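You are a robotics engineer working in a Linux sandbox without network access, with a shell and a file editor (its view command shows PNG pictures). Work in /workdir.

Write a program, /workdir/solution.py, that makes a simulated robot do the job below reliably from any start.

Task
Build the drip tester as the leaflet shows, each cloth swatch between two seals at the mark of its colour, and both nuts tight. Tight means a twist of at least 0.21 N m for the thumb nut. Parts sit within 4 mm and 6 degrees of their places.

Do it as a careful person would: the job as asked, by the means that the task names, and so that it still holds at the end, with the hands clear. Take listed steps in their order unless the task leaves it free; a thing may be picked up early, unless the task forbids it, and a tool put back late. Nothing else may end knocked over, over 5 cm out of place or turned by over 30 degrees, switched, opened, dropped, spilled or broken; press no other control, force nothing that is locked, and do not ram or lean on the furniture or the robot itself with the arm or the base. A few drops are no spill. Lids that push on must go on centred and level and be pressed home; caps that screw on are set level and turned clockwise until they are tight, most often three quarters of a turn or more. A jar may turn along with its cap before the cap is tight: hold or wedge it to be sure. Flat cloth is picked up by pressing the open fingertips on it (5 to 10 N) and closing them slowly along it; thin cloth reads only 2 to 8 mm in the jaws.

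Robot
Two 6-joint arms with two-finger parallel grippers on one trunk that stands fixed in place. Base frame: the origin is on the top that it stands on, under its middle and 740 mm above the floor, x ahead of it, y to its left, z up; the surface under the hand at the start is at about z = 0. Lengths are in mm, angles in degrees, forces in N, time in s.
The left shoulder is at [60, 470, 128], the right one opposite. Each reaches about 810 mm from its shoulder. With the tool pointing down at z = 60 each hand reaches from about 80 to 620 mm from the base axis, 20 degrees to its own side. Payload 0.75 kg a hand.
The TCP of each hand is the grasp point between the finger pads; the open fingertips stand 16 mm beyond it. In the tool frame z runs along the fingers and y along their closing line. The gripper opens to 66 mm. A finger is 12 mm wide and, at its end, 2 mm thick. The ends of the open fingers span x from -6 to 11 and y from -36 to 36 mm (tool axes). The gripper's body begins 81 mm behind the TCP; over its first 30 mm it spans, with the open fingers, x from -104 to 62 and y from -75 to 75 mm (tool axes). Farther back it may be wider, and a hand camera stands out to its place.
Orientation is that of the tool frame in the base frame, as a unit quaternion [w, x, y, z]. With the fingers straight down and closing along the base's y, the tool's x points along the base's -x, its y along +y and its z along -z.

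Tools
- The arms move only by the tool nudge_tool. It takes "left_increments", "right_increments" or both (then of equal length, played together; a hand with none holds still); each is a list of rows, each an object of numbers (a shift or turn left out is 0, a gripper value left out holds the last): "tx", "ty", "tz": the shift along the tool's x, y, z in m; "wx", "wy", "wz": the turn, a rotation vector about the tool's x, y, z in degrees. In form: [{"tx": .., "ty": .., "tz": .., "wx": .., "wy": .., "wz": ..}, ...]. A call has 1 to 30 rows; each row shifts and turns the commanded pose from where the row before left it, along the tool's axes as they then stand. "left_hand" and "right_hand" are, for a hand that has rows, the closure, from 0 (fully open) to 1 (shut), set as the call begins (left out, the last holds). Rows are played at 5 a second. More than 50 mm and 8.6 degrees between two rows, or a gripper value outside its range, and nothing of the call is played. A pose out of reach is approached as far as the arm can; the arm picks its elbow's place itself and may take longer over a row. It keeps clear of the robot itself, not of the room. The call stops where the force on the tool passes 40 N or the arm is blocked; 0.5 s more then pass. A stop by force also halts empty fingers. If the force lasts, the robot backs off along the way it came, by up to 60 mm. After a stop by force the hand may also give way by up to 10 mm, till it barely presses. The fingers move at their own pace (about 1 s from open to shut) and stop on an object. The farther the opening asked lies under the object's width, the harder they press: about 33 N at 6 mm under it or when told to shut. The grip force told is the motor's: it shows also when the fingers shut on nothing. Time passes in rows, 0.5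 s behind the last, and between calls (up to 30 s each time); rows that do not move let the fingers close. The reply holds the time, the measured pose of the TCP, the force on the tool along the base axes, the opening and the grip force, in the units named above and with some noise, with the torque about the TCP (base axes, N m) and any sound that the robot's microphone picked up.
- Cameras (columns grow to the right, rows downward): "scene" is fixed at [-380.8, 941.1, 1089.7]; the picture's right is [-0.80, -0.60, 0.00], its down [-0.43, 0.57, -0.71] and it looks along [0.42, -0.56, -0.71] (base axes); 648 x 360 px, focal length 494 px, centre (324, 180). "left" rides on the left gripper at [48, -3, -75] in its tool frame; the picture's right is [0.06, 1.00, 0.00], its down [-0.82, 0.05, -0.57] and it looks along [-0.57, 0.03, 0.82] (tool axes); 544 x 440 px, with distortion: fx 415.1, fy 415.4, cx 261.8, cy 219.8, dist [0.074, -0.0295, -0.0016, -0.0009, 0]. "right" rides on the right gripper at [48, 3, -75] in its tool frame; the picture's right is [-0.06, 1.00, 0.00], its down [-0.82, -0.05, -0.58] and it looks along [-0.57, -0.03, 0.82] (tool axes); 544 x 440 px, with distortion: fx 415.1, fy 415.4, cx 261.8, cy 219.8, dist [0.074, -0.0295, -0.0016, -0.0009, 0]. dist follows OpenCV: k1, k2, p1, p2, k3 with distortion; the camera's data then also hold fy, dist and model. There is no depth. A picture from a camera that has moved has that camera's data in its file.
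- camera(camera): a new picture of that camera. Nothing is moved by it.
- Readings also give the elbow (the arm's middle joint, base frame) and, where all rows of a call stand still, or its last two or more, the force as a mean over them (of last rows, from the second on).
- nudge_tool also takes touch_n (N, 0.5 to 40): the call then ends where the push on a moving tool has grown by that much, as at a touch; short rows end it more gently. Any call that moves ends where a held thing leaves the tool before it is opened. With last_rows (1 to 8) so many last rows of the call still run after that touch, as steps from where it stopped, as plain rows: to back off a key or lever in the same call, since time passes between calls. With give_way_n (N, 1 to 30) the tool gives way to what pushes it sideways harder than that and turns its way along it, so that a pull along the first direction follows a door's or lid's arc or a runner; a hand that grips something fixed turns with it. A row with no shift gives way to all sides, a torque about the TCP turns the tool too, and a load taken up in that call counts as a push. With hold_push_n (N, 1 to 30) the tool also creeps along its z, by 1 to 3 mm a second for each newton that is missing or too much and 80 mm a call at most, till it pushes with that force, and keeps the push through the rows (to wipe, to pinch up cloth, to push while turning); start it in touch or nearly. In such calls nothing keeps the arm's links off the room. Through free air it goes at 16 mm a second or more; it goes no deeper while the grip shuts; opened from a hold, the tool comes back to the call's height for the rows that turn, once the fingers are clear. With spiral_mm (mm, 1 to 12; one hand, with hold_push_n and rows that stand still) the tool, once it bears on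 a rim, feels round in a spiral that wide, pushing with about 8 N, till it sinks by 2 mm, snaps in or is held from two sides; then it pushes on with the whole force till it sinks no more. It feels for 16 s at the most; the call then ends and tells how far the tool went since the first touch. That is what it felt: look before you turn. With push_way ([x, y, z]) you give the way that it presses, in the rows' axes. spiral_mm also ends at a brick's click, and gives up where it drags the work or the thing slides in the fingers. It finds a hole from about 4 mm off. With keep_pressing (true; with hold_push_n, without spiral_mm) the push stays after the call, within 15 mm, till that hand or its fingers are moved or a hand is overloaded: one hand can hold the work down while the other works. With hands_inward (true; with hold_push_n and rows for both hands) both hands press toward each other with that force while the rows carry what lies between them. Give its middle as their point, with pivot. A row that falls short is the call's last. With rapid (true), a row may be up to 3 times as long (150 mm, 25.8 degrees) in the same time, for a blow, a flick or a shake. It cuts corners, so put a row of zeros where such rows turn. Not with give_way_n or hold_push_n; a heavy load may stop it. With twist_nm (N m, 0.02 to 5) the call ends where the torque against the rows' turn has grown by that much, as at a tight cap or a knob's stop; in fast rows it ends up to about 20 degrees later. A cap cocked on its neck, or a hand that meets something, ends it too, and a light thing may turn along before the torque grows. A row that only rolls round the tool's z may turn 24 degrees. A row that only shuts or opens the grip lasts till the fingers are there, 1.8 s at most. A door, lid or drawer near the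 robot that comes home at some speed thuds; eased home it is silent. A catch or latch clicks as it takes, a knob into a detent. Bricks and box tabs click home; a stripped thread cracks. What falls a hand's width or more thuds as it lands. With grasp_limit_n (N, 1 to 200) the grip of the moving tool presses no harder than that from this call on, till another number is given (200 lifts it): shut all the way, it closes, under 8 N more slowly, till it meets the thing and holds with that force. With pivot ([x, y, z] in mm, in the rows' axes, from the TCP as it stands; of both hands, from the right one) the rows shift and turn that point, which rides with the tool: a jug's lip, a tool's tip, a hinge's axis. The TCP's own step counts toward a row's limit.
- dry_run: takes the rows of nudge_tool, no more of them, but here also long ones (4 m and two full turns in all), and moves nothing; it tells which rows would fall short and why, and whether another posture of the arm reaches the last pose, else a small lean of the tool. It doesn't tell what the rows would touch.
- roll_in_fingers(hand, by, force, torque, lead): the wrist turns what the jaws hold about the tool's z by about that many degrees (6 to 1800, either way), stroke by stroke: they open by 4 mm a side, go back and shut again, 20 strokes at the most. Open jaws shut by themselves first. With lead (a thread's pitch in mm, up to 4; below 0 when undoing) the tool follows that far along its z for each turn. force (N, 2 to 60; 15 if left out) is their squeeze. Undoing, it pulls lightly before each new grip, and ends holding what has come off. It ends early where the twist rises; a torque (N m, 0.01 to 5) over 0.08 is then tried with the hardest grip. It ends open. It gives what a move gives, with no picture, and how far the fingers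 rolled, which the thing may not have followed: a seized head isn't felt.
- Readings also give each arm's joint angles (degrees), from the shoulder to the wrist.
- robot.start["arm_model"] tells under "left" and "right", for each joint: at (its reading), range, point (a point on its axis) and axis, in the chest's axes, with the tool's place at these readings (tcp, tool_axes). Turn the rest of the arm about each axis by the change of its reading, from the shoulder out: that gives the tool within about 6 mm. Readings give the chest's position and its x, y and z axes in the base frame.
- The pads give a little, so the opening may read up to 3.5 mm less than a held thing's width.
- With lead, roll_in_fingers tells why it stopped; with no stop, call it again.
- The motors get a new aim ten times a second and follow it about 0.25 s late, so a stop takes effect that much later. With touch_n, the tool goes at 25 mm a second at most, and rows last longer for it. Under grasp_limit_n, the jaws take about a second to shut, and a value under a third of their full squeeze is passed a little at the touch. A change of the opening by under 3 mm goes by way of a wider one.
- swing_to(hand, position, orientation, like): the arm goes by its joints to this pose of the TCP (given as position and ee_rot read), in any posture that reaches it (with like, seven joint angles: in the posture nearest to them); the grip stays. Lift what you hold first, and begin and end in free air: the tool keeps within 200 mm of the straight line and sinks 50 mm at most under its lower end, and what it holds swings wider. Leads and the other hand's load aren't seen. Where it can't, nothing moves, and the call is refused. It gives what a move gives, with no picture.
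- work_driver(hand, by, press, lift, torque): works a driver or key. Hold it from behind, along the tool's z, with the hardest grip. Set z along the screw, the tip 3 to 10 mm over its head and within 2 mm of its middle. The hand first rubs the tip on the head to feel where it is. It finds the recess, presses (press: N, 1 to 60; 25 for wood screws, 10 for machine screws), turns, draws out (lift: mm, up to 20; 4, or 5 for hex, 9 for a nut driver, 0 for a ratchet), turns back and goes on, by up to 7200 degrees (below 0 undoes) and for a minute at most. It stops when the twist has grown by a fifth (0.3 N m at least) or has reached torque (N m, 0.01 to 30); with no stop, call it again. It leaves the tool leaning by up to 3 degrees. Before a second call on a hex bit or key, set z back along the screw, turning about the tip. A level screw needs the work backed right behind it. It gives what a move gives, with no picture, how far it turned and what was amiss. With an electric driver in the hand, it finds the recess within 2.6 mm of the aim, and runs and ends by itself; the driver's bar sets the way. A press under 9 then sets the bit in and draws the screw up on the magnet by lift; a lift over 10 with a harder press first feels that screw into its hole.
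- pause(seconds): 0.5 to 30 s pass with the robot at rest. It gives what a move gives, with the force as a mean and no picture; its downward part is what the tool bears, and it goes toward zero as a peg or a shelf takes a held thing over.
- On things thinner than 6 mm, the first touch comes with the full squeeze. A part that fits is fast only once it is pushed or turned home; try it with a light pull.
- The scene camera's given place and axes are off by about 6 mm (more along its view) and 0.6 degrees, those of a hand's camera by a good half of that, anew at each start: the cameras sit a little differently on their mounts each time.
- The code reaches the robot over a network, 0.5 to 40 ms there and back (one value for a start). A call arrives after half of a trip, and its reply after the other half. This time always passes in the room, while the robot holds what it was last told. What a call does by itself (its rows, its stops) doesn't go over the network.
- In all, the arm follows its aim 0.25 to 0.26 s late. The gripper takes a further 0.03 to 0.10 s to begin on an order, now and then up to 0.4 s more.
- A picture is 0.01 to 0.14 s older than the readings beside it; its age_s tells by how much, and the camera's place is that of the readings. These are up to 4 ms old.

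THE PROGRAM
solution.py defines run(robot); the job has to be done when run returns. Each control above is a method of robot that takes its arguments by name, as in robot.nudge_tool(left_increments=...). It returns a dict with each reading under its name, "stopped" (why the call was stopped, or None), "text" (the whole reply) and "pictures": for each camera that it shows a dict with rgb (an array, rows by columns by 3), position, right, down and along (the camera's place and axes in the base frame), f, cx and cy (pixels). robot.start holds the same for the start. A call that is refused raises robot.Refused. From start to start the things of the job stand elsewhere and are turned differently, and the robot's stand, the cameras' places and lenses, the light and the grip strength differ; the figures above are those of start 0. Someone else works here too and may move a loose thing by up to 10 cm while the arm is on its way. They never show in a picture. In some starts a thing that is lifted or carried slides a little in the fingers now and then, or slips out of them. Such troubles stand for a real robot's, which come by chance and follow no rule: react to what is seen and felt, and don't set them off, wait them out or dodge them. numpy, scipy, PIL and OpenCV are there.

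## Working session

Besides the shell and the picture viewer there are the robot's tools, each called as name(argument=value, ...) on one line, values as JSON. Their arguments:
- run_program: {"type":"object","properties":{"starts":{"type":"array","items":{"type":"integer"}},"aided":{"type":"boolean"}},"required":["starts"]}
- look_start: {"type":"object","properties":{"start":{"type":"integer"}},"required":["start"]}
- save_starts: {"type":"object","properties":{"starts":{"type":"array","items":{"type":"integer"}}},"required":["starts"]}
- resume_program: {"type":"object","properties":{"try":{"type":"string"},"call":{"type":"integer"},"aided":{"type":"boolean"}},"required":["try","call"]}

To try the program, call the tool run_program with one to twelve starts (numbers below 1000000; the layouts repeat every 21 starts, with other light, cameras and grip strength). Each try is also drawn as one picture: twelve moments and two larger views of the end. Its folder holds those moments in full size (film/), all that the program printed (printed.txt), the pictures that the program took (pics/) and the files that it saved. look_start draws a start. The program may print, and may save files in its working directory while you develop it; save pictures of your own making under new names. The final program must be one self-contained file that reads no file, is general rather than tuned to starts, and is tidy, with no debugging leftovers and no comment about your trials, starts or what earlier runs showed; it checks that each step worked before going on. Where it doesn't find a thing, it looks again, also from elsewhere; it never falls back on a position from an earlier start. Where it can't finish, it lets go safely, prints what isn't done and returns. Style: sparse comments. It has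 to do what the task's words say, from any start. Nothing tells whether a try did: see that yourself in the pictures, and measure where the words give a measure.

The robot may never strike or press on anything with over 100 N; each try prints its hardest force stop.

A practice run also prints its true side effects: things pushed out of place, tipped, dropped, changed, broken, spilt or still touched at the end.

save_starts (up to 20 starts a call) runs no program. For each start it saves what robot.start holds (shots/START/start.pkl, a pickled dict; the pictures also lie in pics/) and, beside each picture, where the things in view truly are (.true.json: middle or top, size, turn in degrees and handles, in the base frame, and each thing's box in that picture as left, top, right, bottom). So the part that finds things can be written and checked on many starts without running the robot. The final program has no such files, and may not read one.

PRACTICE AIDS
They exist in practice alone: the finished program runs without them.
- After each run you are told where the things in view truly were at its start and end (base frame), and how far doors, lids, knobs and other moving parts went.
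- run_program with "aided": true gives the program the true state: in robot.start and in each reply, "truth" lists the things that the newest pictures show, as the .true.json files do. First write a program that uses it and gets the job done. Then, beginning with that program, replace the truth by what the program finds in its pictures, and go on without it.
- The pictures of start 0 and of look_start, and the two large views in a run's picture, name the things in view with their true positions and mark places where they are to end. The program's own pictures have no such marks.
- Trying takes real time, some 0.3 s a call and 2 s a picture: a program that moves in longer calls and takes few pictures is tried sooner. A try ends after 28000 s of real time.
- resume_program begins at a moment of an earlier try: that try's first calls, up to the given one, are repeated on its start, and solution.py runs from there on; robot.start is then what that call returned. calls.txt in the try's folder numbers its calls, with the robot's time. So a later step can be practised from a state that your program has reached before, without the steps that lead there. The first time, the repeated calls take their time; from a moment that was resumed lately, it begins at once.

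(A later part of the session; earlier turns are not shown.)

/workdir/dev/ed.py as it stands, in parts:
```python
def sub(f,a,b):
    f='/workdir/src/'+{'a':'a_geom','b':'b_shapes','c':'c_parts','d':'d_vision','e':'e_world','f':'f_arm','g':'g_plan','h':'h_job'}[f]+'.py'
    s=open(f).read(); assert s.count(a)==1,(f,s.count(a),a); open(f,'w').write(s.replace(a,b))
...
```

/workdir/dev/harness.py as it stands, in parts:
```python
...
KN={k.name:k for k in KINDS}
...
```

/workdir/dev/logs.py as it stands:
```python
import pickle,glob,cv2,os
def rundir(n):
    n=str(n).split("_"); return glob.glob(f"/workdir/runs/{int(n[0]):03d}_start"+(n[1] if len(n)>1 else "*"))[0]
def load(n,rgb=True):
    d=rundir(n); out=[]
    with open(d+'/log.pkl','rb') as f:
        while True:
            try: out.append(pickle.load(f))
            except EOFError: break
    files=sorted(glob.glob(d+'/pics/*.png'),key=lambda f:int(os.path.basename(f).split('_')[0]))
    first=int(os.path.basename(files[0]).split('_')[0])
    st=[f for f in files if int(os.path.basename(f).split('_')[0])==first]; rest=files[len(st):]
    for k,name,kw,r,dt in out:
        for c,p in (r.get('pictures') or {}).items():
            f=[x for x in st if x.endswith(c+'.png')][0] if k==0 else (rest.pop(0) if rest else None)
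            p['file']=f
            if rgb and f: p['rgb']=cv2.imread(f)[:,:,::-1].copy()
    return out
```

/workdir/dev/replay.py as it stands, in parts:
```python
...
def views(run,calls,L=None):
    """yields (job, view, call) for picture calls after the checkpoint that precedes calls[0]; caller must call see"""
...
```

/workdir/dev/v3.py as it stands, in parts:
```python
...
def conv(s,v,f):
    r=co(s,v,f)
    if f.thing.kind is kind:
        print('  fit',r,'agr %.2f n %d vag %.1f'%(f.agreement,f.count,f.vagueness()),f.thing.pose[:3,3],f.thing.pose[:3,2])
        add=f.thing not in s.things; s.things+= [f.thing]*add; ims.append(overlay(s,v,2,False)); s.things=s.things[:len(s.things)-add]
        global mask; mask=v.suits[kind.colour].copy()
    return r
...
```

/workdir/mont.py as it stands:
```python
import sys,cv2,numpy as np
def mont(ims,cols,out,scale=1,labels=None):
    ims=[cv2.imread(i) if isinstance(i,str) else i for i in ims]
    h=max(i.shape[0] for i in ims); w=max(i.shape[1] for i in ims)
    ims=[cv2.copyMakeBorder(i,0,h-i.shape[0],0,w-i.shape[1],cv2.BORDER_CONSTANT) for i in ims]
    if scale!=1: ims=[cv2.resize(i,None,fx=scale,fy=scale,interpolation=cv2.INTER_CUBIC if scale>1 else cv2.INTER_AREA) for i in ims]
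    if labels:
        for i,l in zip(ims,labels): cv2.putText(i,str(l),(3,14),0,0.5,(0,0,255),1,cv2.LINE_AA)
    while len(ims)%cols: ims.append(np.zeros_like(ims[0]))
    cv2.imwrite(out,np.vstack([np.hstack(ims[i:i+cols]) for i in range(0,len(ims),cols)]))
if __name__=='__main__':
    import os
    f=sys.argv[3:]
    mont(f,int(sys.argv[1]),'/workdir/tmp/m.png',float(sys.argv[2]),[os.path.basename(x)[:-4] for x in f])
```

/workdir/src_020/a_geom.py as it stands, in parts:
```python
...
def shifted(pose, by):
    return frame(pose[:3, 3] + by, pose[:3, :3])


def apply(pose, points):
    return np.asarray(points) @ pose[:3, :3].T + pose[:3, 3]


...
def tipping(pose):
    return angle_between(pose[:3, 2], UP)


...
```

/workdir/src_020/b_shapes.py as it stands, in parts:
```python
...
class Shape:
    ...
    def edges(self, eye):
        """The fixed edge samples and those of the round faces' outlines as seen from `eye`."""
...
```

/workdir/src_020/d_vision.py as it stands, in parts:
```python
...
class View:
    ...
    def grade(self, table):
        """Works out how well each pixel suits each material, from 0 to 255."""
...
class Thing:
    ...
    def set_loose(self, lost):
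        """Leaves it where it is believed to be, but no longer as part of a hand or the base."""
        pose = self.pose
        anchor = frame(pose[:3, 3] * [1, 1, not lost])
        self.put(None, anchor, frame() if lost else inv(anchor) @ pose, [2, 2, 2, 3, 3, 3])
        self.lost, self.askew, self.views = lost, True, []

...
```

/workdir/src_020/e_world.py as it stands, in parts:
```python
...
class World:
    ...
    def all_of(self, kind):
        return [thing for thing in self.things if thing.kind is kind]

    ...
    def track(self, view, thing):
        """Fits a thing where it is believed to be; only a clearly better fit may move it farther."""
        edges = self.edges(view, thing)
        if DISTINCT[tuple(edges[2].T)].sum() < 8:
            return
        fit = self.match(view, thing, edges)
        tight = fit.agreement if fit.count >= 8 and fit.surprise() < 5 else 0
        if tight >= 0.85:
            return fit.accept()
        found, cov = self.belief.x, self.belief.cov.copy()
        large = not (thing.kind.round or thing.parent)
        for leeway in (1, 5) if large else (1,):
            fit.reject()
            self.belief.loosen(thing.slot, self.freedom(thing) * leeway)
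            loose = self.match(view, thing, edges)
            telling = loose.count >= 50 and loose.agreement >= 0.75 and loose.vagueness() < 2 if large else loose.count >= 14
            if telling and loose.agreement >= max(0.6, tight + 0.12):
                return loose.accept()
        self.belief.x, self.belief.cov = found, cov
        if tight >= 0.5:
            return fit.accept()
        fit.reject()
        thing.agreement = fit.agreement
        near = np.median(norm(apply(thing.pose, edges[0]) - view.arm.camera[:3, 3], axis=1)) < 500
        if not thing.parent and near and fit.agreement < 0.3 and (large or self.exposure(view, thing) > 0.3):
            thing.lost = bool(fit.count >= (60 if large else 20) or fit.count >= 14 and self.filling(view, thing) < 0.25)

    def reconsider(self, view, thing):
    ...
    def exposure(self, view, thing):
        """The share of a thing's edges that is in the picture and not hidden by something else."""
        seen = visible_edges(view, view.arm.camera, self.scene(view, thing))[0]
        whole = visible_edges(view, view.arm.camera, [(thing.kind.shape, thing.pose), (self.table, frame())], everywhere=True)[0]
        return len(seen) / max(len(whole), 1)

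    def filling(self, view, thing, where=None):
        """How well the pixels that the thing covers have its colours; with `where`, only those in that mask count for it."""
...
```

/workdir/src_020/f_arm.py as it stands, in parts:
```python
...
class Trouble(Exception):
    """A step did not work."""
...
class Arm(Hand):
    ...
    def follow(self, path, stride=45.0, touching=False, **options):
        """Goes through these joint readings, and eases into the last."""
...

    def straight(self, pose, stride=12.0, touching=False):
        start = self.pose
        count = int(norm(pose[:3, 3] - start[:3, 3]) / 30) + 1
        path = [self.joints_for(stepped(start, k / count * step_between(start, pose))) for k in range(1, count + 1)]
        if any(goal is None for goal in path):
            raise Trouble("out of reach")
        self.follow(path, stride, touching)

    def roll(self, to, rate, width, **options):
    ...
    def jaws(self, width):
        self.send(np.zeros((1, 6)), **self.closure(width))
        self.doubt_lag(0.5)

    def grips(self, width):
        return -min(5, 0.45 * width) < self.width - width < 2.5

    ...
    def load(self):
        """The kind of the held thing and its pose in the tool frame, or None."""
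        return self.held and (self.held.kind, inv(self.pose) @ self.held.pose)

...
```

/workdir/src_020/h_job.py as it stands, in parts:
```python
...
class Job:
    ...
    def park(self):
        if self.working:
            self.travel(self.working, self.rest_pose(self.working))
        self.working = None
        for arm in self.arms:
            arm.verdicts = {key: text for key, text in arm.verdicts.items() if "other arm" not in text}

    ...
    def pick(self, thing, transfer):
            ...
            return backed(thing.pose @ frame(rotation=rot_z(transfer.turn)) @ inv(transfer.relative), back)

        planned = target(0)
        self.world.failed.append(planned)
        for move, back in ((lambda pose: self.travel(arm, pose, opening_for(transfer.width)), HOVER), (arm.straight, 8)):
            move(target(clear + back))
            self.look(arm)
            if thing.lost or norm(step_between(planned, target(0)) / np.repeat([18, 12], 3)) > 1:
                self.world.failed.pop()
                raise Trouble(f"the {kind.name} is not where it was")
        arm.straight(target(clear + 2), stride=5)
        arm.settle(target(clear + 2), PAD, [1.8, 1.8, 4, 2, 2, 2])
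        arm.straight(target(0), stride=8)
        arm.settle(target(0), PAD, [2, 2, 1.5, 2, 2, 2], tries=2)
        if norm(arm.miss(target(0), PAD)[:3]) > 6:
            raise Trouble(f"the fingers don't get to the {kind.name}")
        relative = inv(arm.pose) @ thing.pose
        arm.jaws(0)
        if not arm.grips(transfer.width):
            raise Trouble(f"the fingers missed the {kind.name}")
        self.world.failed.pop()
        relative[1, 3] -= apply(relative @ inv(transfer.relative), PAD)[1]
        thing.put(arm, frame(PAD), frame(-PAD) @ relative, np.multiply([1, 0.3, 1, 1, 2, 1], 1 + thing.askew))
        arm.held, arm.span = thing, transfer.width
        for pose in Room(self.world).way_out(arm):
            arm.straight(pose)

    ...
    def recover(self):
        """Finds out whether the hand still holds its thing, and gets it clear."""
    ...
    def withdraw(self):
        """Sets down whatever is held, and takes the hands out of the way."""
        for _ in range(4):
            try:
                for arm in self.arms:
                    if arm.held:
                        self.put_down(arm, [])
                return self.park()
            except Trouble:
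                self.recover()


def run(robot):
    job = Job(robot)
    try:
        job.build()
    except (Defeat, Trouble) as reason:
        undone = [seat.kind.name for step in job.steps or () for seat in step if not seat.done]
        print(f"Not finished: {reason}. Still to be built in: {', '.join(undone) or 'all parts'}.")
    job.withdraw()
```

```bash
cd /workdir; for s in 75 67 68 77; do echo "== $s"; grep -E "MOVE|TROUBLE|DROP|DEFEAT|CRASH|END|push" runs/020_start$s/trace.txt | cut -c1-140 | uniq -f1 | grep -B1 -A1 -E "TROUBLE|DROP|push" | grep -v '^--' | head -40; done
```

```text
== 75
  42 MOVE t=48 real=139 sleeve [442.  74.   0.] tip 0 left cost 0.7 tilt 10 turn 315  -> base [106.6   0.   13.4]
  54 DROP sleeve 6 12 [153. -14. 152.]
  54 TROUBLE the sleeve slipped out of the fingers
  85 MOVE t=104 real=228 sleeve [210. 288.   0.] tip 0 left cost 0.7 tilt 10 turn 315  -> base [106.6   0.   13.4]
 111 MOVE t=152 real=299 sleeve [319.   9.   8.] tip 88 left cost 6.9 tilt 60 turn 352  -> table [240.   0.   0.]
 113 TROUBLE the sleeve is not where it was
 124 MOVE t=197 real=359 sleeve [319.   9.   8.] tip 87 left cost 6.9 tilt 60 turn 350  -> table [240.   0.   0.]
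 129 TROUBLE the sleeve is not where it was
 140 MOVE t=250 real=437 sleeve [319.   9.   8.] tip 88 left cost 6.9 tilt 60 turn 350  -> table [240.   0.   0.]
 143 TROUBLE the sleeve is not where it was
 154 MOVE t=302 real=518 sleeve [319.   9.   8.] tip 87 left cost 6.9 tilt 60 turn 350  -> table [240.   0.   0.]
 157 TROUBLE the sleeve is not where it was
 166 MOVE t=347 real=605 sleeve [319.   9.  10.] tip 90 left cost 7.3 tilt 60 turn 360  -> table [240.   0.   0.]
 168 TROUBLE the sleeve is not where it was
 178 MOVE t=393 real=672 sleeve [320.   8.  10.] tip 90 left cost 7.2 tilt 60 turn 180  -> table [240.   0.   0.]
 182 TROUBLE the sleeve is not where it was
 195 MOVE t=445 real=745 sleeve [319.   8.  10.] tip 90 left cost 7.6 tilt 60 turn 180  -> table [240.   0.   0.]
 200 TROUBLE the sleeve is not where it was
 213 MOVE t=499 real=810 sleeve [319.   8.   8.] tip 87 left cost 7.0 tilt 60 turn 351  -> table [240.   0.   0.]
 218 TROUBLE the sleeve is not where it was
 229 MOVE t=553 real=867 sleeve [319.   8.  10.] tip 90 left cost 7.6 tilt 60 turn 360  -> table [240.   0.   0.]
 234 TROUBLE the sleeve is not where it was
 234 END t=584 real=884
== 67
  91 MOVE t=93 real=184 sleeve [624. 264.   0.] tip 0 left cost 0.9 tilt 10 turn 345  -> table [180.  40.   0.]
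 100 TROUBLE the sleeve slipped out of the fingers
 112 MOVE t=124 real=229 sleeve [604. 271.   0.] tip 0 left cost 0.2 tilt 10 turn 345  -> table [180.  40.   0.]
 348 MOVE t=362 real=521 blue hoop [ 389. -468.   -0.] tip 0 right cost 0.6 tilt 10 turn 0  -> white plate [-40.   0.  18.]
 358 TROUBLE the blue hoop slipped out of the fingers
 373 MOVE t=396 real=575 blue hoop [ 391. -465.   -0.] tip 0 right cost 0.6 tilt 10 turn 0  -> white plate [-40.   0.  18.]
 392 MOVE t=421 real=612 orange hoop [152. -44.  -0.] tip 0 right cost 0.6 tilt 10 turn 75  -> white plate [40.  0. 18.]
 403 DROP orange hoop 5 11 [ 293. -148.  124.]
 403 TROUBLE the orange hoop slipped out of the fingers
 428 MOVE t=451 real=659 orange hoop [198. -81.  -0.] tip 0 right cost 0.9 tilt 10 turn 15  -> white plate [40.  0. 18.]
 583 MOVE t=619 real=860 nut [ 289. -525.   -0.] tip 0 right cost 0.0 tilt 0 turn 345  -> base [106.6   0.  108.4]
 594 DROP nut 5 13 [ 326. -291.  156.]
 594 TROUBLE the nut slipped out of the fingers
 607 MOVE t=653 real=893 nut [ 298. -410.   -0.] tip 0 right cost 0.1 tilt 0 turn 330  -> base [106.6   0.  108.4]
1052 MOVE t=925 real=1315 tube [ 208. -303.    0.] tip 0 right cost 0.0 tilt 0 turn 45  -> teal plate [40.  0. 10.]
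1065 DROP tube 3 8 [ 293. -148.  153.]
1065 TROUBLE the tube slipped out of the fingers
1330 MOVE t=956 real=1397 tube [ 326. -290.    0.] tip 0 right cost 0.0 tilt 0 turn 30  -> teal plate [40.  0. 10.]
1368 MOVE t=991 real=1447 tube [ 205. -257.   15.] tip 90 right cost 7.7 tilt 50 turn 165  -> table [ 400. -300.    0.]
1376 TROUBLE the tube slipped out of the fingers
1443 MOVE t=1028 real=1498 tube [ 211. -253.   15.] tip 90 right cost 8.8 tilt 50 turn 165  -> table [ 400. -300.    0.]
== 68
 180 MOVE t=202 real=340 white plate [136. 156.   0.] tip 0 left cost 0.1 tilt 10 turn 0  -> base [ 0.   0.  63.4]
 182 TROUBLE the white plate is not where it was
 187 MOVE t=210 real=349 white plate [ 90. 125.   0.] tip 0 left cost 0.1 tilt 10 turn 0  -> base [ 0.   0.  63.4]
 257 MOVE t=296 real=461 orange hoop [ 224. -264.   -0.] tip 0 right cost 0.5 tilt 10 turn 60  -> white plate [40.  0. 18.]
 269 DROP orange hoop 10 12 [292. -31. 121.]
 269 TROUBLE the orange hoop slipped out of the fingers
 281 MOVE t=333 real=506 orange hoop [292. -32.  84.] tip 8 right cost 4.8 tilt 10 turn 172  -> white plate [40.  0. 18.]
 340 MOVE t=411 real=626 seal [438. 139.  -0.] tip 0 left cost 0.3 tilt 10 turn 330  -> white plate [-40.   0.  26.]
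 348 TROUBLE the seal slipped out of the fingers
 358 MOVE t=436 real=665 seal [437. 138.  -0.] tip 0 left cost 0.3 tilt 10 turn 330  -> white plate [-40.   0.  26.]
 403 MOVE t=495 real=760 nut [ 374. -318.   -0.] tip 0 right cost 0.0 tilt 0 turn 30  -> base [106.6   0.  108.4]
 414 DROP nut 7 10 [291. -97. 154.]
 414 TROUBLE the nut slipped out of the fingers
 425 MOVE t=528 real=801 nut [ 211. -482.   -0.] tip 0 right cost 0.0 tilt 0 turn 0  -> base [106.6   0.  108.4]
 434 TROUBLE the nut slipped out of the fingers
 449 MOVE t=564 real=838 nut [ 223. -491.   -0.] tip 0 right cost 0.0 tilt 0 turn 0  -> base [106.6   0.  108.4]
 605 MOVE t=707 real=1032 nut [159.  -2.   0.] tip 0 left cost 0.0 tilt 0 turn 285  -> base [-106.6    0.   108.4]
 615 TROUBLE the nut slipped out of the fingers
 629 MOVE t=737 real=1064 nut [161.  -6.  -0.] tip 0 left cost 0.0 tilt 0 turn 285  -> base [-106.6    0.   108.4]
 679 MOVE t=840 real=1217 tube [ 500. -246.    0.] tip 0 right cost 1.1 tilt 10 turn 30  -> teal plate [40.  0. 10.]
 693 DROP tube 4 11 [325. -51. 154.]
 693 TROUBLE the tube slipped out of the fingers
1499 MOVE t=875 real=1415 tube [ 314. -222.    0.] tip 0 right cost 1.1 tilt 10 turn 45  -> teal plate [40.  0. 10.]
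== 77
  74 MOVE t=97 real=201 sleeve [267. 356.   0.] tip 0 left cost 5.0 tilt 30 turn 330  -> base [106.6   0.   13.4]
  82 TROUBLE the sleeve slipped out of the fingers
  95 MOVE t=125 real=242 sleeve [266. 356.   0.] tip 0 left cost 5.0 tilt 30 turn 330  -> base [106.6   0.   13.4]
 604 MOVE t=756 real=1128 yoke [ 367. -370.    0.] tip 0 right cost 0.7 tilt 20 turn 0  -> teal plate [  0.   0. 120.]
 616 DROP yoke 11 16 [276. -12. 255.]
 616 TROUBLE the yoke slipped out of the fingers
 628 MOVE t=791 real=1163 yoke [ 392. -165.    0.] tip 0 right cost 1.6 tilt 20 turn 180  -> teal plate [  0.   0. 120.]
 652 MOVE t=826 real=1205 funnel [592. 322.  -1.] tip 3 left cost 0.3 tilt 20 turn 345  -> yoke [-40.    0.    1.5]
 665 DROP funnel 14 17 [274.  30. 263.]
 665 TROUBLE the funnel slipped out of the fingers
 678 MOVE t=874 real=1261 funnel [536. 227.   1.] tip 2 left cost 0.5 tilt 20 turn 345  -> yoke [-40.    0.    1.5]
1407 MOVE t=948 real=1474 funnel [318. 258.  26.] tip 90 left cost 5.4 tilt 55 turn 360  -> wooden block [40.   0.  10.5]
1432 TROUBLE the funnel slipped out of the fingers
1457 MOVE t=1031 real=1560 funnel [379. 307.   5.] tip 69 left cost 8.4 tilt 30 turn 341  -> yoke [40.   0.   1.5]
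```

```bash
cd /workdir; sed -n '/^ 111 MOVE/,/^ 143 TROU/p' runs/020_start75/trace.txt | cut -c1-170 | head -70; cat dev/ovs.py; cd dev; python ovs.py 3 0.55 20_75:110 20_75:113 20_75:117 20_75:123 20_75:127 20_75:129; ls ../runs/020_start75/ov | tr '\n' ' '
```

```text
 111 MOVE t=152 real=299 sleeve [319.   9.   8.] tip 88 left cost 6.9 tilt 60 turn 352  -> table [240.   0.   0.]
 111  pick
 112   l to [262.9 -26.3  62.8] miss [ 1.3  0.7 -4.3  0.3 -0.2  0.2] F [-2.  1.  0.]
 113   look base:0.93 slee:0.21?  B [ 194.1 -114.3]
 113 TROUBLE the sleeve is not where it was
 113  recover
 114   jaws 41.8 -> 41.8 
 115   l to [243.8 -37.8 102.3] miss [ 1.   1.5 -1.4  0.4  0.  -0.2] F [-0.  4. -1.]
 115  examine
 116   l to [269.   98.2 220. ] miss [ 1.   0.4  3.9 -0.1 -0.   0. ] F [ 1. -3.  0.]
 117   FOUND sleeve [(array([277., -17.,  10.]), 'tip 90', '0.74', 1)]
 117   look base:0.95  B [ 193.9 -114.5]
 117  examine
 118   l to [238.5 114.6 295. ] miss [-0.1 -0.   3.7 -0.2 -0.  -0.1] F [-1.  0. -2.]
 119   FOUND sleeve [(array([277., -18.,  10.]), 'tip 90', '0.83', 2)]
 119   look base:0.85  B [ 194.  -114.7]
 119  examine
 120   l to [201.7 187.7 225. ] miss [-0.8 -1.  -1.6  0.   0.  -0.2] F [ 1. -1.  1.]
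 121   look base:0.84  B [ 194.  -114.7]
 121  examine
 121  park
 122   l to [360. 470. 260.] miss [-3.  -0.9  2.3 -0.  -0.4 -0.1] F [-1. -1. -1.]
 123   r to [252.5 -93.8 225. ] miss [ 1.4 -2.5 -3.3 -0.5  0.  -0.8] F [-2. -3. -1.]
 124   FOUND sleeve [(array([319.,   9.,   8.]), 'tip 87', '0.95', 3)]
 124   look base:0.99 slee:1.00  B [ 194.  -114.6]
 124 MOVE t=197 real=359 sleeve [319.   9.   8.] tip 87 left cost 6.9 tilt 60 turn 350  -> table [240.   0.   0.]
 124  pick
 124  park
 125   r to [ 360. -470.  260.] miss [-1.8  0.3  1.1  0.1 -0.2  0.2] F [2. 2. 0.]
 126   l to [263.3 -26.3  63. ] miss [ 3.5  1.  -6.8  0.9 -0.   0.6] F [-0. -0.  1.]
 127   look base:0.96 slee:0.53  B [ 194.  -114.6]
 128   l to [272.1 -21.5  44. ] miss [-0.5  1.6 -4.3  0.9  0.1 -0.1] F [-0. -0.  1.]
 129   look base:0.96 slee:0.05?  B [ 194.  -114.7]
 129 TROUBLE the sleeve is not where it was
 129  recover
 130   jaws 41.7 -> 41.8 
 131   l to [255.  -32.4  83.7] miss [ 0.3  0.1  1.2  0.1 -0.1 -0.2] F [-1.  5. -1.]
 131  examine
 132   l to [269.   98.1 220. ] miss [-2.5  1.8  1.6 -0.2  0.2 -0.2] F [ 2. -3.  1.]
 133   FOUND sleeve [(array([277., -17.,  10.]), 'tip 90', '0.74', 1)]
 133   look base:0.97  B [ 193.9 -114.8]
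 133  examine
 134   l to [238.6 114.5 295. ] miss [ 1.4  0.6  2.1 -0.2 -0.5  0. ] F [ 1.  0. -1.]
 135   FOUND sleeve [(array([320.,   8.,  10.]), 'tip 90', '0.85', 2)]
 135   look base:0.92  B [ 193.9 -114.8]
 135  examine
 136   l to [201.7 187.6 225. ] miss [-1.1  1.8 -1.6 -0.1  0.1  0.1] F [ 1. -2.  1.]
 137   look base:0.81  B [ 193.9 -114.9]
 137  examine
 137  park
 138   l to [360. 470. 260.] miss [-0.6  0.1  1.7 -0.  -0.6  0.3] F [-2. -0. -1.]
 139   r to [252.5 -93.9 225. ] miss [ 3.8  0.4 -0.   0.1 -0.3 -0.9] F [-1. -3. -1.]
 140   FOUND sleeve [(array([319.,   9.,   8.]), 'tip 88', '0.95', 3)]
 140   look base:0.99 slee:1.00  B [ 193.9 -114.7]
 140 MOVE t=250 real=437 sleeve [319.   9.   8.] tip 88 left cost 6.9 tilt 60 turn 350  -> table [240.   0.   0.]
 140  pick
 140  park
 141   r to [ 360. -470.  260.] miss [-0.2 -1.6  0.9  0.1  0.   0.3] F [3. 0. 1.]
 142   l to [263.1 -26.3  62.7] miss [ 1.1 -0.5 -2.5 -0.1 -0.2 -0.1] F [-1.  3. -0.]
 143   look base:0.94 slee:0.25?  B [ 193.9 -114.8]
 143 TROUBLE the sleeve is not where it was
import sys; sys.path[:0]=['/workdir','/workdir/dev']
from mont import *
from logs import rundir
cols=int(sys.argv[1]); sc=float(sys.argv[2]); A=[a.split(':') for a in sys.argv[3:]]
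mont([f'{rundir(r)}/ov/{int(a):04d}.jpg' for r,a in A],cols,'/workdir/tmp/m.png',sc,sys.argv[3:])
0044.jpg 0046.jpg 0059.jpg 0062.jpg 0064.jpg 0066.jpg 0069.jpg 0088.jpg 0090.jpg 0096.jpg 0098.jpg 0107.jpg 0113.jpg 0117.jpg 0119.jpg 0121.jpg 0124.jpg 0127.jpg 0129.jpg 0133.jpg 0135.jpg 0137.jpg 0140.jpg 0143.jpg 0147.jpg 0149.jpg 0151.jpg 0154.jpg 0157.jpg 0160.jpg 0162.jpg 0164.jpg 0168.jpg 0172.jpg 0174.jpg 0176.jpg 0178.jpg 0180.jpg 0182.jpg 0186.jpg 0188.jpg 0190.jpg 0192.jpg 0195.jpg 0198.jpg 0200.jpg 0204.jpg 0206.jpg 0208.jpg 0210.jpg 0213.jpg 0216.jpg 0218.jpg 0222.jpg 0224.jpg 0226.jpg 0229.jpg 0232.jpg 0234.jpg [ WARN:0@0.009] global loadsave.cpp:275 findDecoder imread_('/workdir/runs/020_start75/ov/0110.jpg'): can't open/read file: check file path/integrity
[ WARN:0@0.018] global loadsave.cpp:275 findDecoder imread_('/workdir/runs/020_start75/ov/0123.jpg'): can't open/read file: check file path/integrity
Traceback (most recent call last):
  File "/workdir/dev/ovs.py", line 5, in <module>
    mont([f'{rundir(r)}/ov/{int(a):04d}.jpg' for r,a in A],cols,'/workdir/tmp/m.png',sc,sys.argv[3:])
    ~~~~^^^^^^^^^^^^^^^^^^^^^^^^^^^^^^^^^^^^^^^^^^^^^^^^^^^^^^^^^^^^^^^^^^^^^^^^^^^^^^^^^^^^^^^^^^^^^
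  File "/workdir/mont.py", line 4, in mont
    h=max(i.shape[0] for i in ims); w=max(i.shape[1] for i in ims)
  File "/workdir/mont.py", line 4, in <genexpr>
    h=max(i.shape[0] for i in ims); w=max(i.shape[1] for i in ims)
          ^^^^^^^
AttributeError: 'NoneType' object has no attribute 'shape'
```

```bash
cd /workdir/dev; python ovs.py 3 0.55 20_75:113 20_75:117 20_75:124 20_75:127 20_75:129 20_75:182
```

```text
(no output)
```

View /workdir/tmp/m.png

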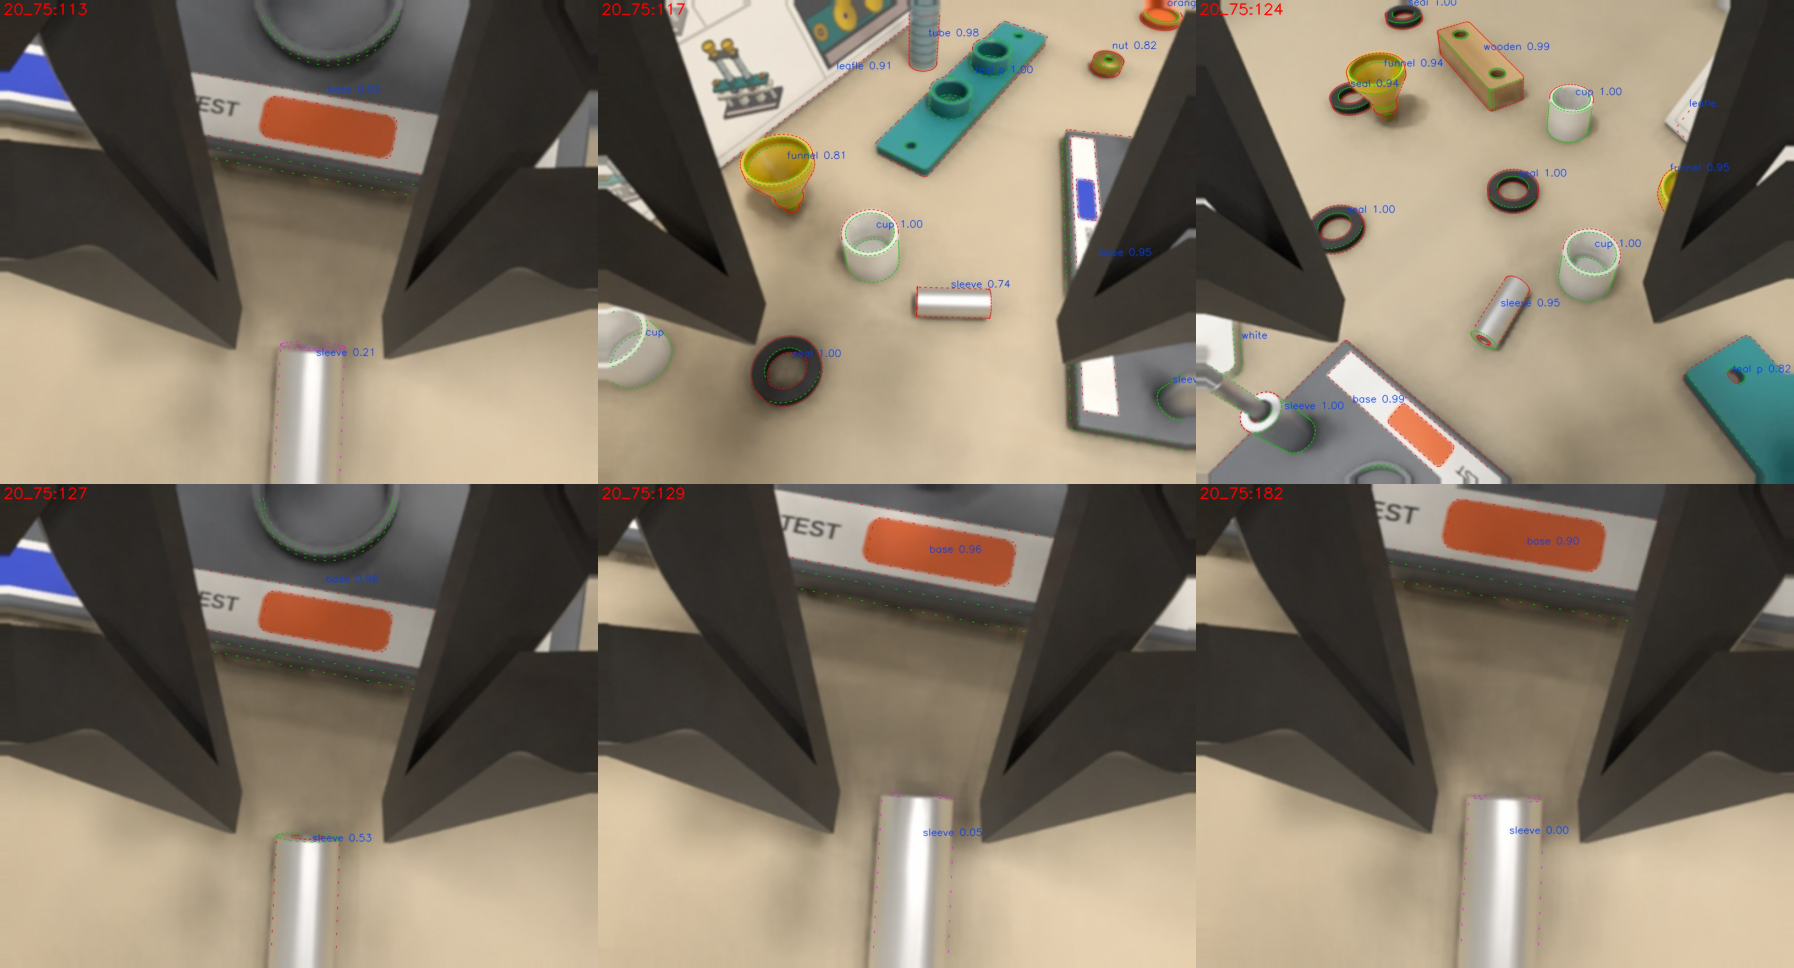

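```bash
cd /workdir; for s in 66 69 70 71 72 73 74 76; do echo "== $s"; grep -E "MOVE|TROUBLE|DROP|DEFEAT|CRASH|END|push" runs/020_start$s/trace.txt | cut -c1-130 | uniq -f1 | grep -A1 -E "TROUBLE|push" | grep -v '^--' | head -14; done; for s in 66 67 68 69 70 71 72 73 74 76 77; do echo $s $(grep -c "homed" runs/020_start$s/trace.txt) $(grep -c " place" runs/020_start$s/trace.txt) $(grep -c examine runs/020_start$s/trace.txt) $(grep -c peek runs/020_start$s/trace.txt); done
```

```text
== 66
 165 TROUBLE the seal slipped out of the fingers
 202 MOVE t=252 real=406 seal [304.  85.  14.] tip 2 left cost 1.0 tilt 10 turn 330  -> table [140.  40.   0.]
 204 TROUBLE the seal is not where it was
 205 MOVE t=262 real=414 seal [304.  84.  13.] tip 2 left cost 9.0 tilt 30 turn 0  -> white plate [40.  0. 10.]
 265 TROUBLE the blue hoop slipped out of the fingers
 279 MOVE t=363 real=543 blue hoop [ 338. -116.   12.] tip 33 right cost 7.6 tilt 10 turn -1  -> white plate [-40.   0.  18.]
 370 TROUBLE the teal plate slipped out of the fingers
 382 MOVE t=521 real=775 teal plate [ 398. -172.    0.] tip 0 right cost 2.6 tilt 10 turn 0  -> base [ 0.   0.  97.9]
== 69
 210 TROUBLE the seal slipped out of the fingers
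 228 MOVE t=300 real=468 seal [239. 292.  -0.] tip 0 left cost 0.8 tilt 10 turn 315  -> white plate [-40.   0.  10.]
 307 TROUBLE the blue hoop slipped out of the fingers
 318 MOVE t=428 real=658 blue hoop [ 242. -118.   14.] tip 1 right cost 1.1 tilt 10 turn 180  -> white plate [-40.   0.  18.]
 514 TROUBLE the teal plate slipped out of the fingers
 529 MOVE t=600 real=895 teal plate [ 431. -150.    0.] tip 0 right cost 0.3 tilt 10 turn 180  -> base [ 0.   0.  97.9]
 649 TROUBLE the nut slipped out of the fingers
 665 MOVE t=772 real=1133 nut [160.  13.  -0.] tip 0 left cost 0.0 tilt 0 turn 285  -> base [-106.6    0.   108.4]
== 70
  49 TROUBLE the sleeve slipped out of the fingers
 243 MOVE t=102 real=283 sleeve [415. 614.   0.] tip 0 left cost 0.6 tilt 10 turn 30  -> base [-106.6    0.    13.4]
 409 TROUBLE the cup slipped out of the fingers
 422 MOVE t=324 real=570 cup [130. 617.   0.] tip 0 left cost 0.8 tilt 10 turn 60  -> base [-40.    0.   14.4]
 452 TROUBLE the white plate slipped out of the fingers
 464 MOVE t=389 real=662 white plate [389. 296.   0.] tip 0 left cost 0.5 tilt 10 turn 180  -> base [ 0.   0.  63.4]
== 71
 113 TROUBLE the left arm was stopped: out of reach
 117 MOVE t=163 real=270 cup [ 83. 315.   0.] tip 0 left cost 1.1 tilt 0 turn 270  -> base [-40.    0.   14.4]
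 556 TROUBLE the yoke slipped out of the fingers
 569 MOVE t=809 real=1165 yoke [ 541. -300.    0.] tip 0 right cost 5.6 tilt 40 turn 0  -> teal plate [  0.   0. 120.]
 609 TROUBLE the funnel slipped out of the fingers
 627 MOVE t=886 real=1256 funnel [501. 561.  -1.] tip 2 left cost 0.3 tilt 20 turn 15  -> yoke [40.   0.   1.5]
== 72
 257 TROUBLE the orange hoop slipped out of the fingers
 270 MOVE t=339 real=505 orange hoop [ 200. -124.   88.] tip 16 right cost 4.9 tilt 10 turn 194  -> white plate [40.  0. 18.]
 344 TROUBLE the fingers don't get to the seal
 354 MOVE t=441 real=658 seal [189. 351.  -0.] tip 0 left cost 4.6 tilt 20 turn 75  -> white plate [40.  0. 26.]
 426 TROUBLE the nut slipped out of the fingers
 469 MOVE t=549 real=829 nut [ 192. -552.   -0.] tip 0 right cost 8.7 tilt 50 turn 90  -> table [360.   0.   0.]
 754 TROUBLE the tube slipped out of the fingers
 821 MOVE t=963 real=1375 tube [ 395. -406.    0.] tip 0 right cost 0.0 tilt 0 turn 15  -> teal plate [40.  0. 10.]
== 73
  49 TROUBLE the sleeve slipped out of the fingers
  59 MOVE t=98 real=190 sleeve [344. 172.   0.] tip 0 left cost 0.7 tilt 10 turn 315  -> base [106.6   0.   13.4]
 131 TROUBLE the cup slipped out of the fingers
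 157 MOVE t=215 real=357 cup [ 62. 183.   0.] tip 0 left cost 0.0 tilt 10 turn 270  -> base [-40.    0.   14.4]
 209 TROUBLE the white plate slipped out of the fingers
 224 MOVE t=297 real=452 white plate [292.  80.  13.] tip 5 left cost 3.9 tilt 10 turn 180  -> base [ 0.   0.  63.4]
 232 TROUBLE the white plate slipped out of the fingers
 247 MOVE t=326 real=491 white plate [289.  78.  13.] tip 8 left cost 4.0 tilt 0 turn 180  -> base [ 0.   0.  63.4]
== 74
 193 TROUBLE the seal slipped out of the fingers
 202 MOVE t=246 real=379 seal [268. 192.  -0.] tip 0 left cost 0.8 tilt 10 turn 315  -> white plate [-40.   0.  10.]
 252 TROUBLE the blue hoop slipped out of the fingers
 265 MOVE t=339 real=495 orange hoop [ 164. -238.   -0.] tip 0 right cost 0.6 tilt 10 turn 75  -> white plate [40.  0. 18.]
 407 TROUBLE the teal plate slipped out of the fingers
 419 MOVE t=504 real=745 teal plate [ 367. -213.    0.] tip 0 right cost 0.5 tilt 10 turn 180  -> base [ 0.   0.  97.9]
== 76
 397 TROUBLE the funnel slipped out of the fingers
 432 MOVE t=496 real=734 funnel [241. 344.  12.] tip 76 left cost 7.2 tilt 60 turn -178  -> wooden block [-40.    0.   10.5]
 779 TROUBLE the yoke slipped out of the fingers
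 795 MOVE t=950 real=1336 yoke [420. -62.   0.] tip 0 right cost 3.7 tilt 30 turn 0  -> teal plate [  0.   0. 120.]
66 17 18 16 5
67 29 31 25 6
68 22 26 23 5
69 18 19 19 4
70 10 13 15 1
71 22 22 9 5
72 26 27 19 6
73 9 11 22 2
74 17 19 13 4
76 22 23 30 7
77 23 24 24 6
```

```bash
cd /workdir; sed -n '/^ 1[01][0-9] /p' runs/020_start71/trace.txt | cut -c1-170 | head -30; grep -n "^113\b" runs/020_start71/calls.txt | cut -c1-300; cd dev; python - <<E
from lib import *
L=load('20_71')
for k,n,kw,r,dt in L:
    if k in (112,113): print(k,n,r.get('text','')[:600] if isinstance(r,dict) else r)
E
cd ..; sed -n '/^ 33[0-9] /p;/^ 34[0-9] /p' runs/020_start72/trace.txt | cut -c1-170 | head -30
```

```text
 100   look base:0.99 cup:0.93 slee:0.89 held [ 0.55  0.07 -0.4  -0.1  -0.33  0.02] B [274.6 108.7]
 101   l to [270.5  67.9  57.7] miss [ 0.1 -0.1 -0.4  0.   0.2 -0.2] F [ 1. -0.  1.]
 101   homed [-0.01 -0.07 -0.44  0.02  0.16 -0.24]
 102   l to [270.5  67.9  46.7] miss [-0.4  0.5 -3.7 -0.2  0.1 -0. ] F [-2.  3.  8.]
 102   rise [0.31 0.48 0.74] -3
 102  release
 104   jaws 46 -> 45.9 
 105   l to [268.   75.1 101.2] miss [ 0.8  1.3  0.9 -0.1 -0.2  0.1] F [ 0. -0. -1.]
 106   look base:0.95 cup:0.96 slee:0.88  B [274.5 108.8]
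 106   SEATED [-0.2  0.4  0.4  0.1 -0.3  0. ] 0.9615384615384616
 106 MOVE t=150 real=258 cup [ 83. 315.   0.] tip 0 left cost 1.0 tilt 10 turn 315  -> base [-40.    0.   14.4]
 106  pick
 107   l to [ 76.9 320.8  84.8] miss [ 0.5  1.3 -0.3  0.1  0.  -0.2] F [ 1. -2.  1.]
 108   look base:0.77 cup:1.00  B [274.5 108.7]
 109   l to [ 79.8 318.   63.1] miss [ 0.3 -1.2  1.4 -0.9 -0.  -0.1] F [-0. -0.  0.]
 110   look base:0.74 cup:1.00  B [274.5 108.7]
 111   l to [ 80.6 317.2  57.2] miss [-0.8  0.2 -0.3 -0.2 -0.   0.2] F [0. 0. 1.]
 112   l to [ 83.2 314.6  36.2] miss [ 1.  -0.7 -4.1 -0.1  0.   0.2] F [-1. -0.  2.]
 113 TROUBLE the left arm was stopped: out of reach
 113  recover
 114   jaws 61.8 -> 59.7 
 115   l to [ 76.2 318.9  84.9] miss [-1.3 -2.9  4.   0.   0.1 -0.3] F [ 1. -0. -1.]
 117 MOVE t=163 real=270 cup [ 83. 315.   0.] tip 0 left cost 1.1 tilt 0 turn 270  -> base [-40.    0.   14.4]
 117  pick
 119   l to [ 83.  312.8  82. ] miss [ 0.7 -0.9 -0.   0.  -0.  -0.1] F [-0. -1.  0.]
113:113 159.7 s nudge_tool
112 nudge_tool clock: 159.0
left_position: [86.2, 310.8, 41.4]
left_ee_rot: [0.099, 0.387, 0.916, -0.032]
left_force: [-0.9, -0.2, 2.3]
left_ft_torque: [0.08, -0.02, 0.03]
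left_grip_width: 51.8
left_grasp_force: 0.0
left_joint angles: [92.2, -32.4, 0.0, 158.4, -12.7, 47.1, 54.4]
left_elbow: [60.9, 579.1, 412.8]
right_position: [361.6, -471.5, 261.6]
right_ee_rot: [0.003, 0.002, 1.0, 0.001]
right_force: [-0.8, 0.1, 0.2]
right_ft_torque: [0.01, -0.02, 0.01]
right_grip_width: 66.3
right_grasp_force: 0.1
right_joint angles: [-0.3, -10.9, 0.0, 95.6, 0.1, 95.0, -0.2]
right_elbow: [58.2, -470.7, 431.4]
left joints 
113 nudge_tool clock: 159.7
left_position: [86.3, 310.9, 41.3]
left_ee_rot: [0.099, 0.387, 0.916, -0.032]
left_force: [-0.5, -1.1, 1.6]
left_ft_torque: [0.11, -0.04, 0.03]
left_grip_width: 51.8
left_grasp_force: 0.1
left_joint angles: [92.2, -32.4, 0.0, 158.4, -12.7, 47.1, 54.4]
left_elbow: [60.9, 579.1, 412.8]
left hand out of reach, approached as far as the arm can: row 1 (row 1: the arm would meet the robot's body; short by 3.0 mm and 1.0 degrees)
right_position: [361.6, -471.5, 261.6]
right_ee_rot: [0.003, 0.002, 1.0, 0.001]
right_force: [-0.3, -0.1, 0.3]
right_ft_torque: [-0.03, -0.03, 0.0]
right_grip_w
 330   l to [221.9 -51.5 116.4] miss [ 0.8 -0.8  0.9 -0.3 -0.  -0.2] F [-2.  2. -0.]
 331   l to [221.9 -51.5 116.4] miss [ 0.3  0.8 -1.5 -0.1  0.1 -0.2] F [-2.  3. -1.]
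 331   homed [ 0.25  0.73 -1.46 -0.11  0.12 -0.19]
 332   l to [221.9 -51.5 105.7] miss [ 0.2  0.2 -2.4  0.2  0.2 -0.3] F [-1.  0.  6.]
 332   rise [ 0.25 -0.08 -0.61] -3
 332  release
 334   jaws 50 -> 49.6 
 335   l to [223.7 -45.3 147.6] miss [-0.5 -1.6  1.6 -0.4  0.1  0.1] F [-1.  0. -2.]
 336   look base:0.90 whit:0.98 seal:0.82 oran:0.63  B [211.9 -90.3]
 336   SEATED [-0.1  0.1 -0.1 -0.   0.2 -0. ] 0.8153846153846154
 336 MOVE t=425 real=638 seal [189. 351.  -0.] tip 0 left cost 4.4 tilt 20 turn 45  -> white plate [40.  0. 26.]
 336  pick
 337   l to [178.  339.8  59.1] miss [-0.2  1.8  0.3 -0.1  0.  -0.1] F [1. 0. 0.]
 338   look seal:0.95  B [211.9 -90.3]
 339   l to [183.2 345.3  38.5] miss [-0.2  0.4  0.1 -0.2  0.  -0.4] F [ 0. -1.  1.]
 340   look seal:0.92  B [211.9 -90.3]
 341   l to [184.6 346.7  32.8] miss [-0.1 -0.2 -0.5 -0.1 -0.  -0.1] F [ 0. -1.  0.]
 342   l to [188.  350.1  19.6] miss [ 0.4  0.8 -3.7 -0.3 -0.1  0.4] F [ 0. -2.  1.]
 343   l to [188.  350.1  19.6] miss [ 1.6 -1.1 -3.4 -0.6 -0.3  0. ] F [-0. -1.  1.]
 344   l to [188.  350.1  19.6] miss [ 3.3 -4.2 -3.2 -1.1 -0.7 -0.5] F [-1. -0.  1.]
 344 TROUBLE the fingers don't get to the seal
 344  recover
 345   jaws 65.9 -> 65.7 
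 346   l to [175.  342.2  65.2] miss [ 2.7 -0.9 -5.7 -0.6 -0.6  0.8] F [-0.  0. -1.]
```

```bash
cd /workdir/dev; ls ../runs/020_start75/ck | tr '\n' ' ' | cut -c1-600; cat replay.py | head -40; cat ed.py
```

```text
0038.pkl 0055.pkl 0069.pkl 0107.pkl 0115.pkl 0131.pkl 0145.pkl 0158.pkl 0170.pkl 0184.pkl 0202.pkl 0220.pkl 0234.pkl see0059.pkl see0062.pkl see0117.pkl see0133.pkl see0147.pkl see0160.pkl see0172.pkl see0178.pkl see0186.pkl see0188.pkl see0204.pkl see0206.pkl see0222.pkl 
from lib import *
import harness,re
def trace(run): return [l.rstrip('\n') for l in open(rundir(run)+'/trace.txt')]
def views(run,calls,L=None):
    """yields (job, view, call) for picture calls after the checkpoint that precedes calls[0]; caller must call see"""
    L=L or load(run,False); d=rundir(run); ck=max(f for f in glob.glob(d+'/ck/0*.pkl')+glob.glob(d+'/ck/1*.pkl') if int(f[-8:-4])<calls[0]); k0=int(ck[-8:-4]); job=harness.restore(ck); H={a.name:a for a in job.arms}
    for k,n,kw,r,dt in L:
        if k<=k0: continue
        if k>calls[-1]: break
        if 'left_position' in r:
            for a in job.arms: a.read(r)
        if n=='camera':
            p=r['pictures'][kw['camera']]; p['rgb']=cv2.imread(p['file'])[:,:,::-1].copy(); yield job,View(p,H[kw['camera']]),k
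def seen(run,k,L=None):
    """world and view from a seeNNNN checkpoint"""
    L=L or load(run,False); w,arm=harness.restore(rundir(run)+'/ck/see%04d.pkl'%k); p=list([r for n,_,_,r,_ in L if n==k][0]['pictures'].values())[0]
    p['rgb']=cv2.imread(p['file'])[:,:,::-1].copy(); return w,View(p,arm)
def picks(run,name):
    T=trace(run); out=[]
    for i,l in enumerate(T):
        m=re.match(r' *(\d+) MOVE t=\S+ real=\S+ '+name+r' \[(.*?)\]',l)
        if m:
            ks=[]
            for l2 in T[i+1:]:
                if 'jaws' in l2 or 'TROUBLE' in l2: break
                if ' look ' in l2: ks.append(int(l2.split()[0]))
            if ks: out.append((np.array(m[2].split(),float),ks))
    return out
def sub(f,a,b):
    f='/workdir/src/'+{'a':'a_geom','b':'b_shapes','c':'c_parts','d':'d_vision','e':'e_world','f':'f_arm','g':'g_plan','h':'h_job'}[f]+'.py'
    s=open(f).read(); assert s.count(a)==1,(f,s.count(a),a); open(f,'w').write(s.replace(a,b))
def between(f,a,z,b):
    f='/workdir/src/'+{'a':'a_geom','b':'b_shapes','c':'c_parts','d':'d_vision','e':'e_world','f':'f_arm','g':'g_plan','h':'h_job'}[f]+'.py'
    s=open(f).read(); assert s.count(a)==1,(f,s.count(a),a); i=s.index(a); j=s.index(z,i+len(a)) if z else len(s); open(f,'w').write(s[:i]+b+s[j:])
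```

```bash
cd /workdir/dev; export OMP_NUM_THREADS=1 OPENBLAS_NUM_THREADS=1; cat > d4.py <<'E'
# d4.py run kind call...: agreement / filling of a kind in these pictures (replayed from the checkpoint before each)
from replay import *
run,kind=sys.argv[1],harness.KN[sys.argv[2]]; L=load(run,False)
for c in map(int,sys.argv[3:]):
    for job,v,k in views(run,[c],L):
        w=job.world; w.see(v)
        if k==c:
            v.grade(v.arm.table)
            for t in w.all_of(kind):
                if t.agreement is not None and not t.parent:
                    l=t.lost; t.lost=False; e=w.edges(v,t)
                    print(k,'agr %.2f'%t.agreement,'lost',l,'count',DISTINCT[tuple(e[2].T)].sum(),'of',len(e[0]),'fill %.2f exp %.2f tip %.0f'%(w.filling(v,t),w.exposure(v,t),tipping(t.pose)))
E
python d4.py 20_75 sleeve 113 127 129 143 157 168 182 200
```

```text
113 agr 0.21 lost True count 29 of 53 fill 0.76 exp 0.73 tip 88
127 agr 0.53 lost False count 30 of 56 fill 0.76 exp 0.72 tip 87
129 agr 0.05 lost True count 22 of 32 fill 0.76 exp 0.64 tip 87
143 agr 0.25 lost True count 28 of 51 fill 0.76 exp 0.72 tip 88
157 agr 0.21 lost True count 24 of 46 fill 0.76 exp 0.70 tip 87
168 agr 0.19 lost True count 31 of 54 fill 0.76 exp 0.72 tip 90
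182 agr 0.00 lost True count 21 of 32 fill 0.76 exp 0.62 tip 90
200 agr 0.05 lost True count 22 of 31 fill 0.76 exp 0.62 tip 90
```

```bash
cd /workdir/dev; python - <<'E'
from ed import *
sub('e','''            thing.lost = bool(fit.count >= (60 if large else 20) or fit.count >= 14 and self.filling(view, thing) < 0.25)
''','''            filling = self.filling(view, thing)
            mirrors_table = thing.kind is SLEEVE and filling > 0.55
            thing.lost = bool(fit.count >= (60 if large else 20) and not mirrors_table or fit.count >= 14 and filling < 0.25)
''')
sub('h','''                self.world.failed.pop()
                raise Trouble(f"the {kind.name} is not where it was")''','''                raise Trouble(f"the {kind.name} is not where it was")''')
sub('h','''        if not arm.grips(transfer.width):
            raise Trouble''','''        if not arm.grips(transfer.width):
            if not thing.parent:
                thing.set_loose(lost=True)
            raise Trouble''')
sub('f','''    def straight(self, pose, stride=12.0, touching=False):''','''    def straight(self, pose, stride=12.0, touching=False, **options):''')
sub('f','''        self.follow(path, stride, touching)
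''','''        self.follow(path, stride, touching, **options)
''')
sub('h','''                return self.park()
            except Trouble:
                self.recover()
''','''                return self.park()
            except Trouble:
                self.recover()
        for arm in self.arms:
            if arm.held:
                lowest = apply(arm.held.pose, arm.held.kind.shape.points)[:, 2].min()
                with contextlib.suppress(Trouble):
                    arm.straight(shifted(arm.pose, -lowest * UP), stride=4, touching=True, touch_n=6)
                arm.jaws(OPEN)
                arm.held = None
                self.recover()
''')
E
python - <<'E'
import json
json.dump({"limit":3600,"troubles":8,"groups":[
{"drops":{"sleeve":1,"cup":1},"each":2,"stop":"white plate"},
{"drops":{"white plate":1,"seal":0.5,"teal plate":1},"stop":"nut"},
{"drops":{"nut":1,"tube":1},"each":2},
{"drops":{"yoke":1,"funnel":1},"each":2}]},open('/workdir/dev/cfg.json','w'))
E
cd ..; rm -f tmp/counter; rm -rf src_021; cp -r src src_021
```

```text
(no output)
```

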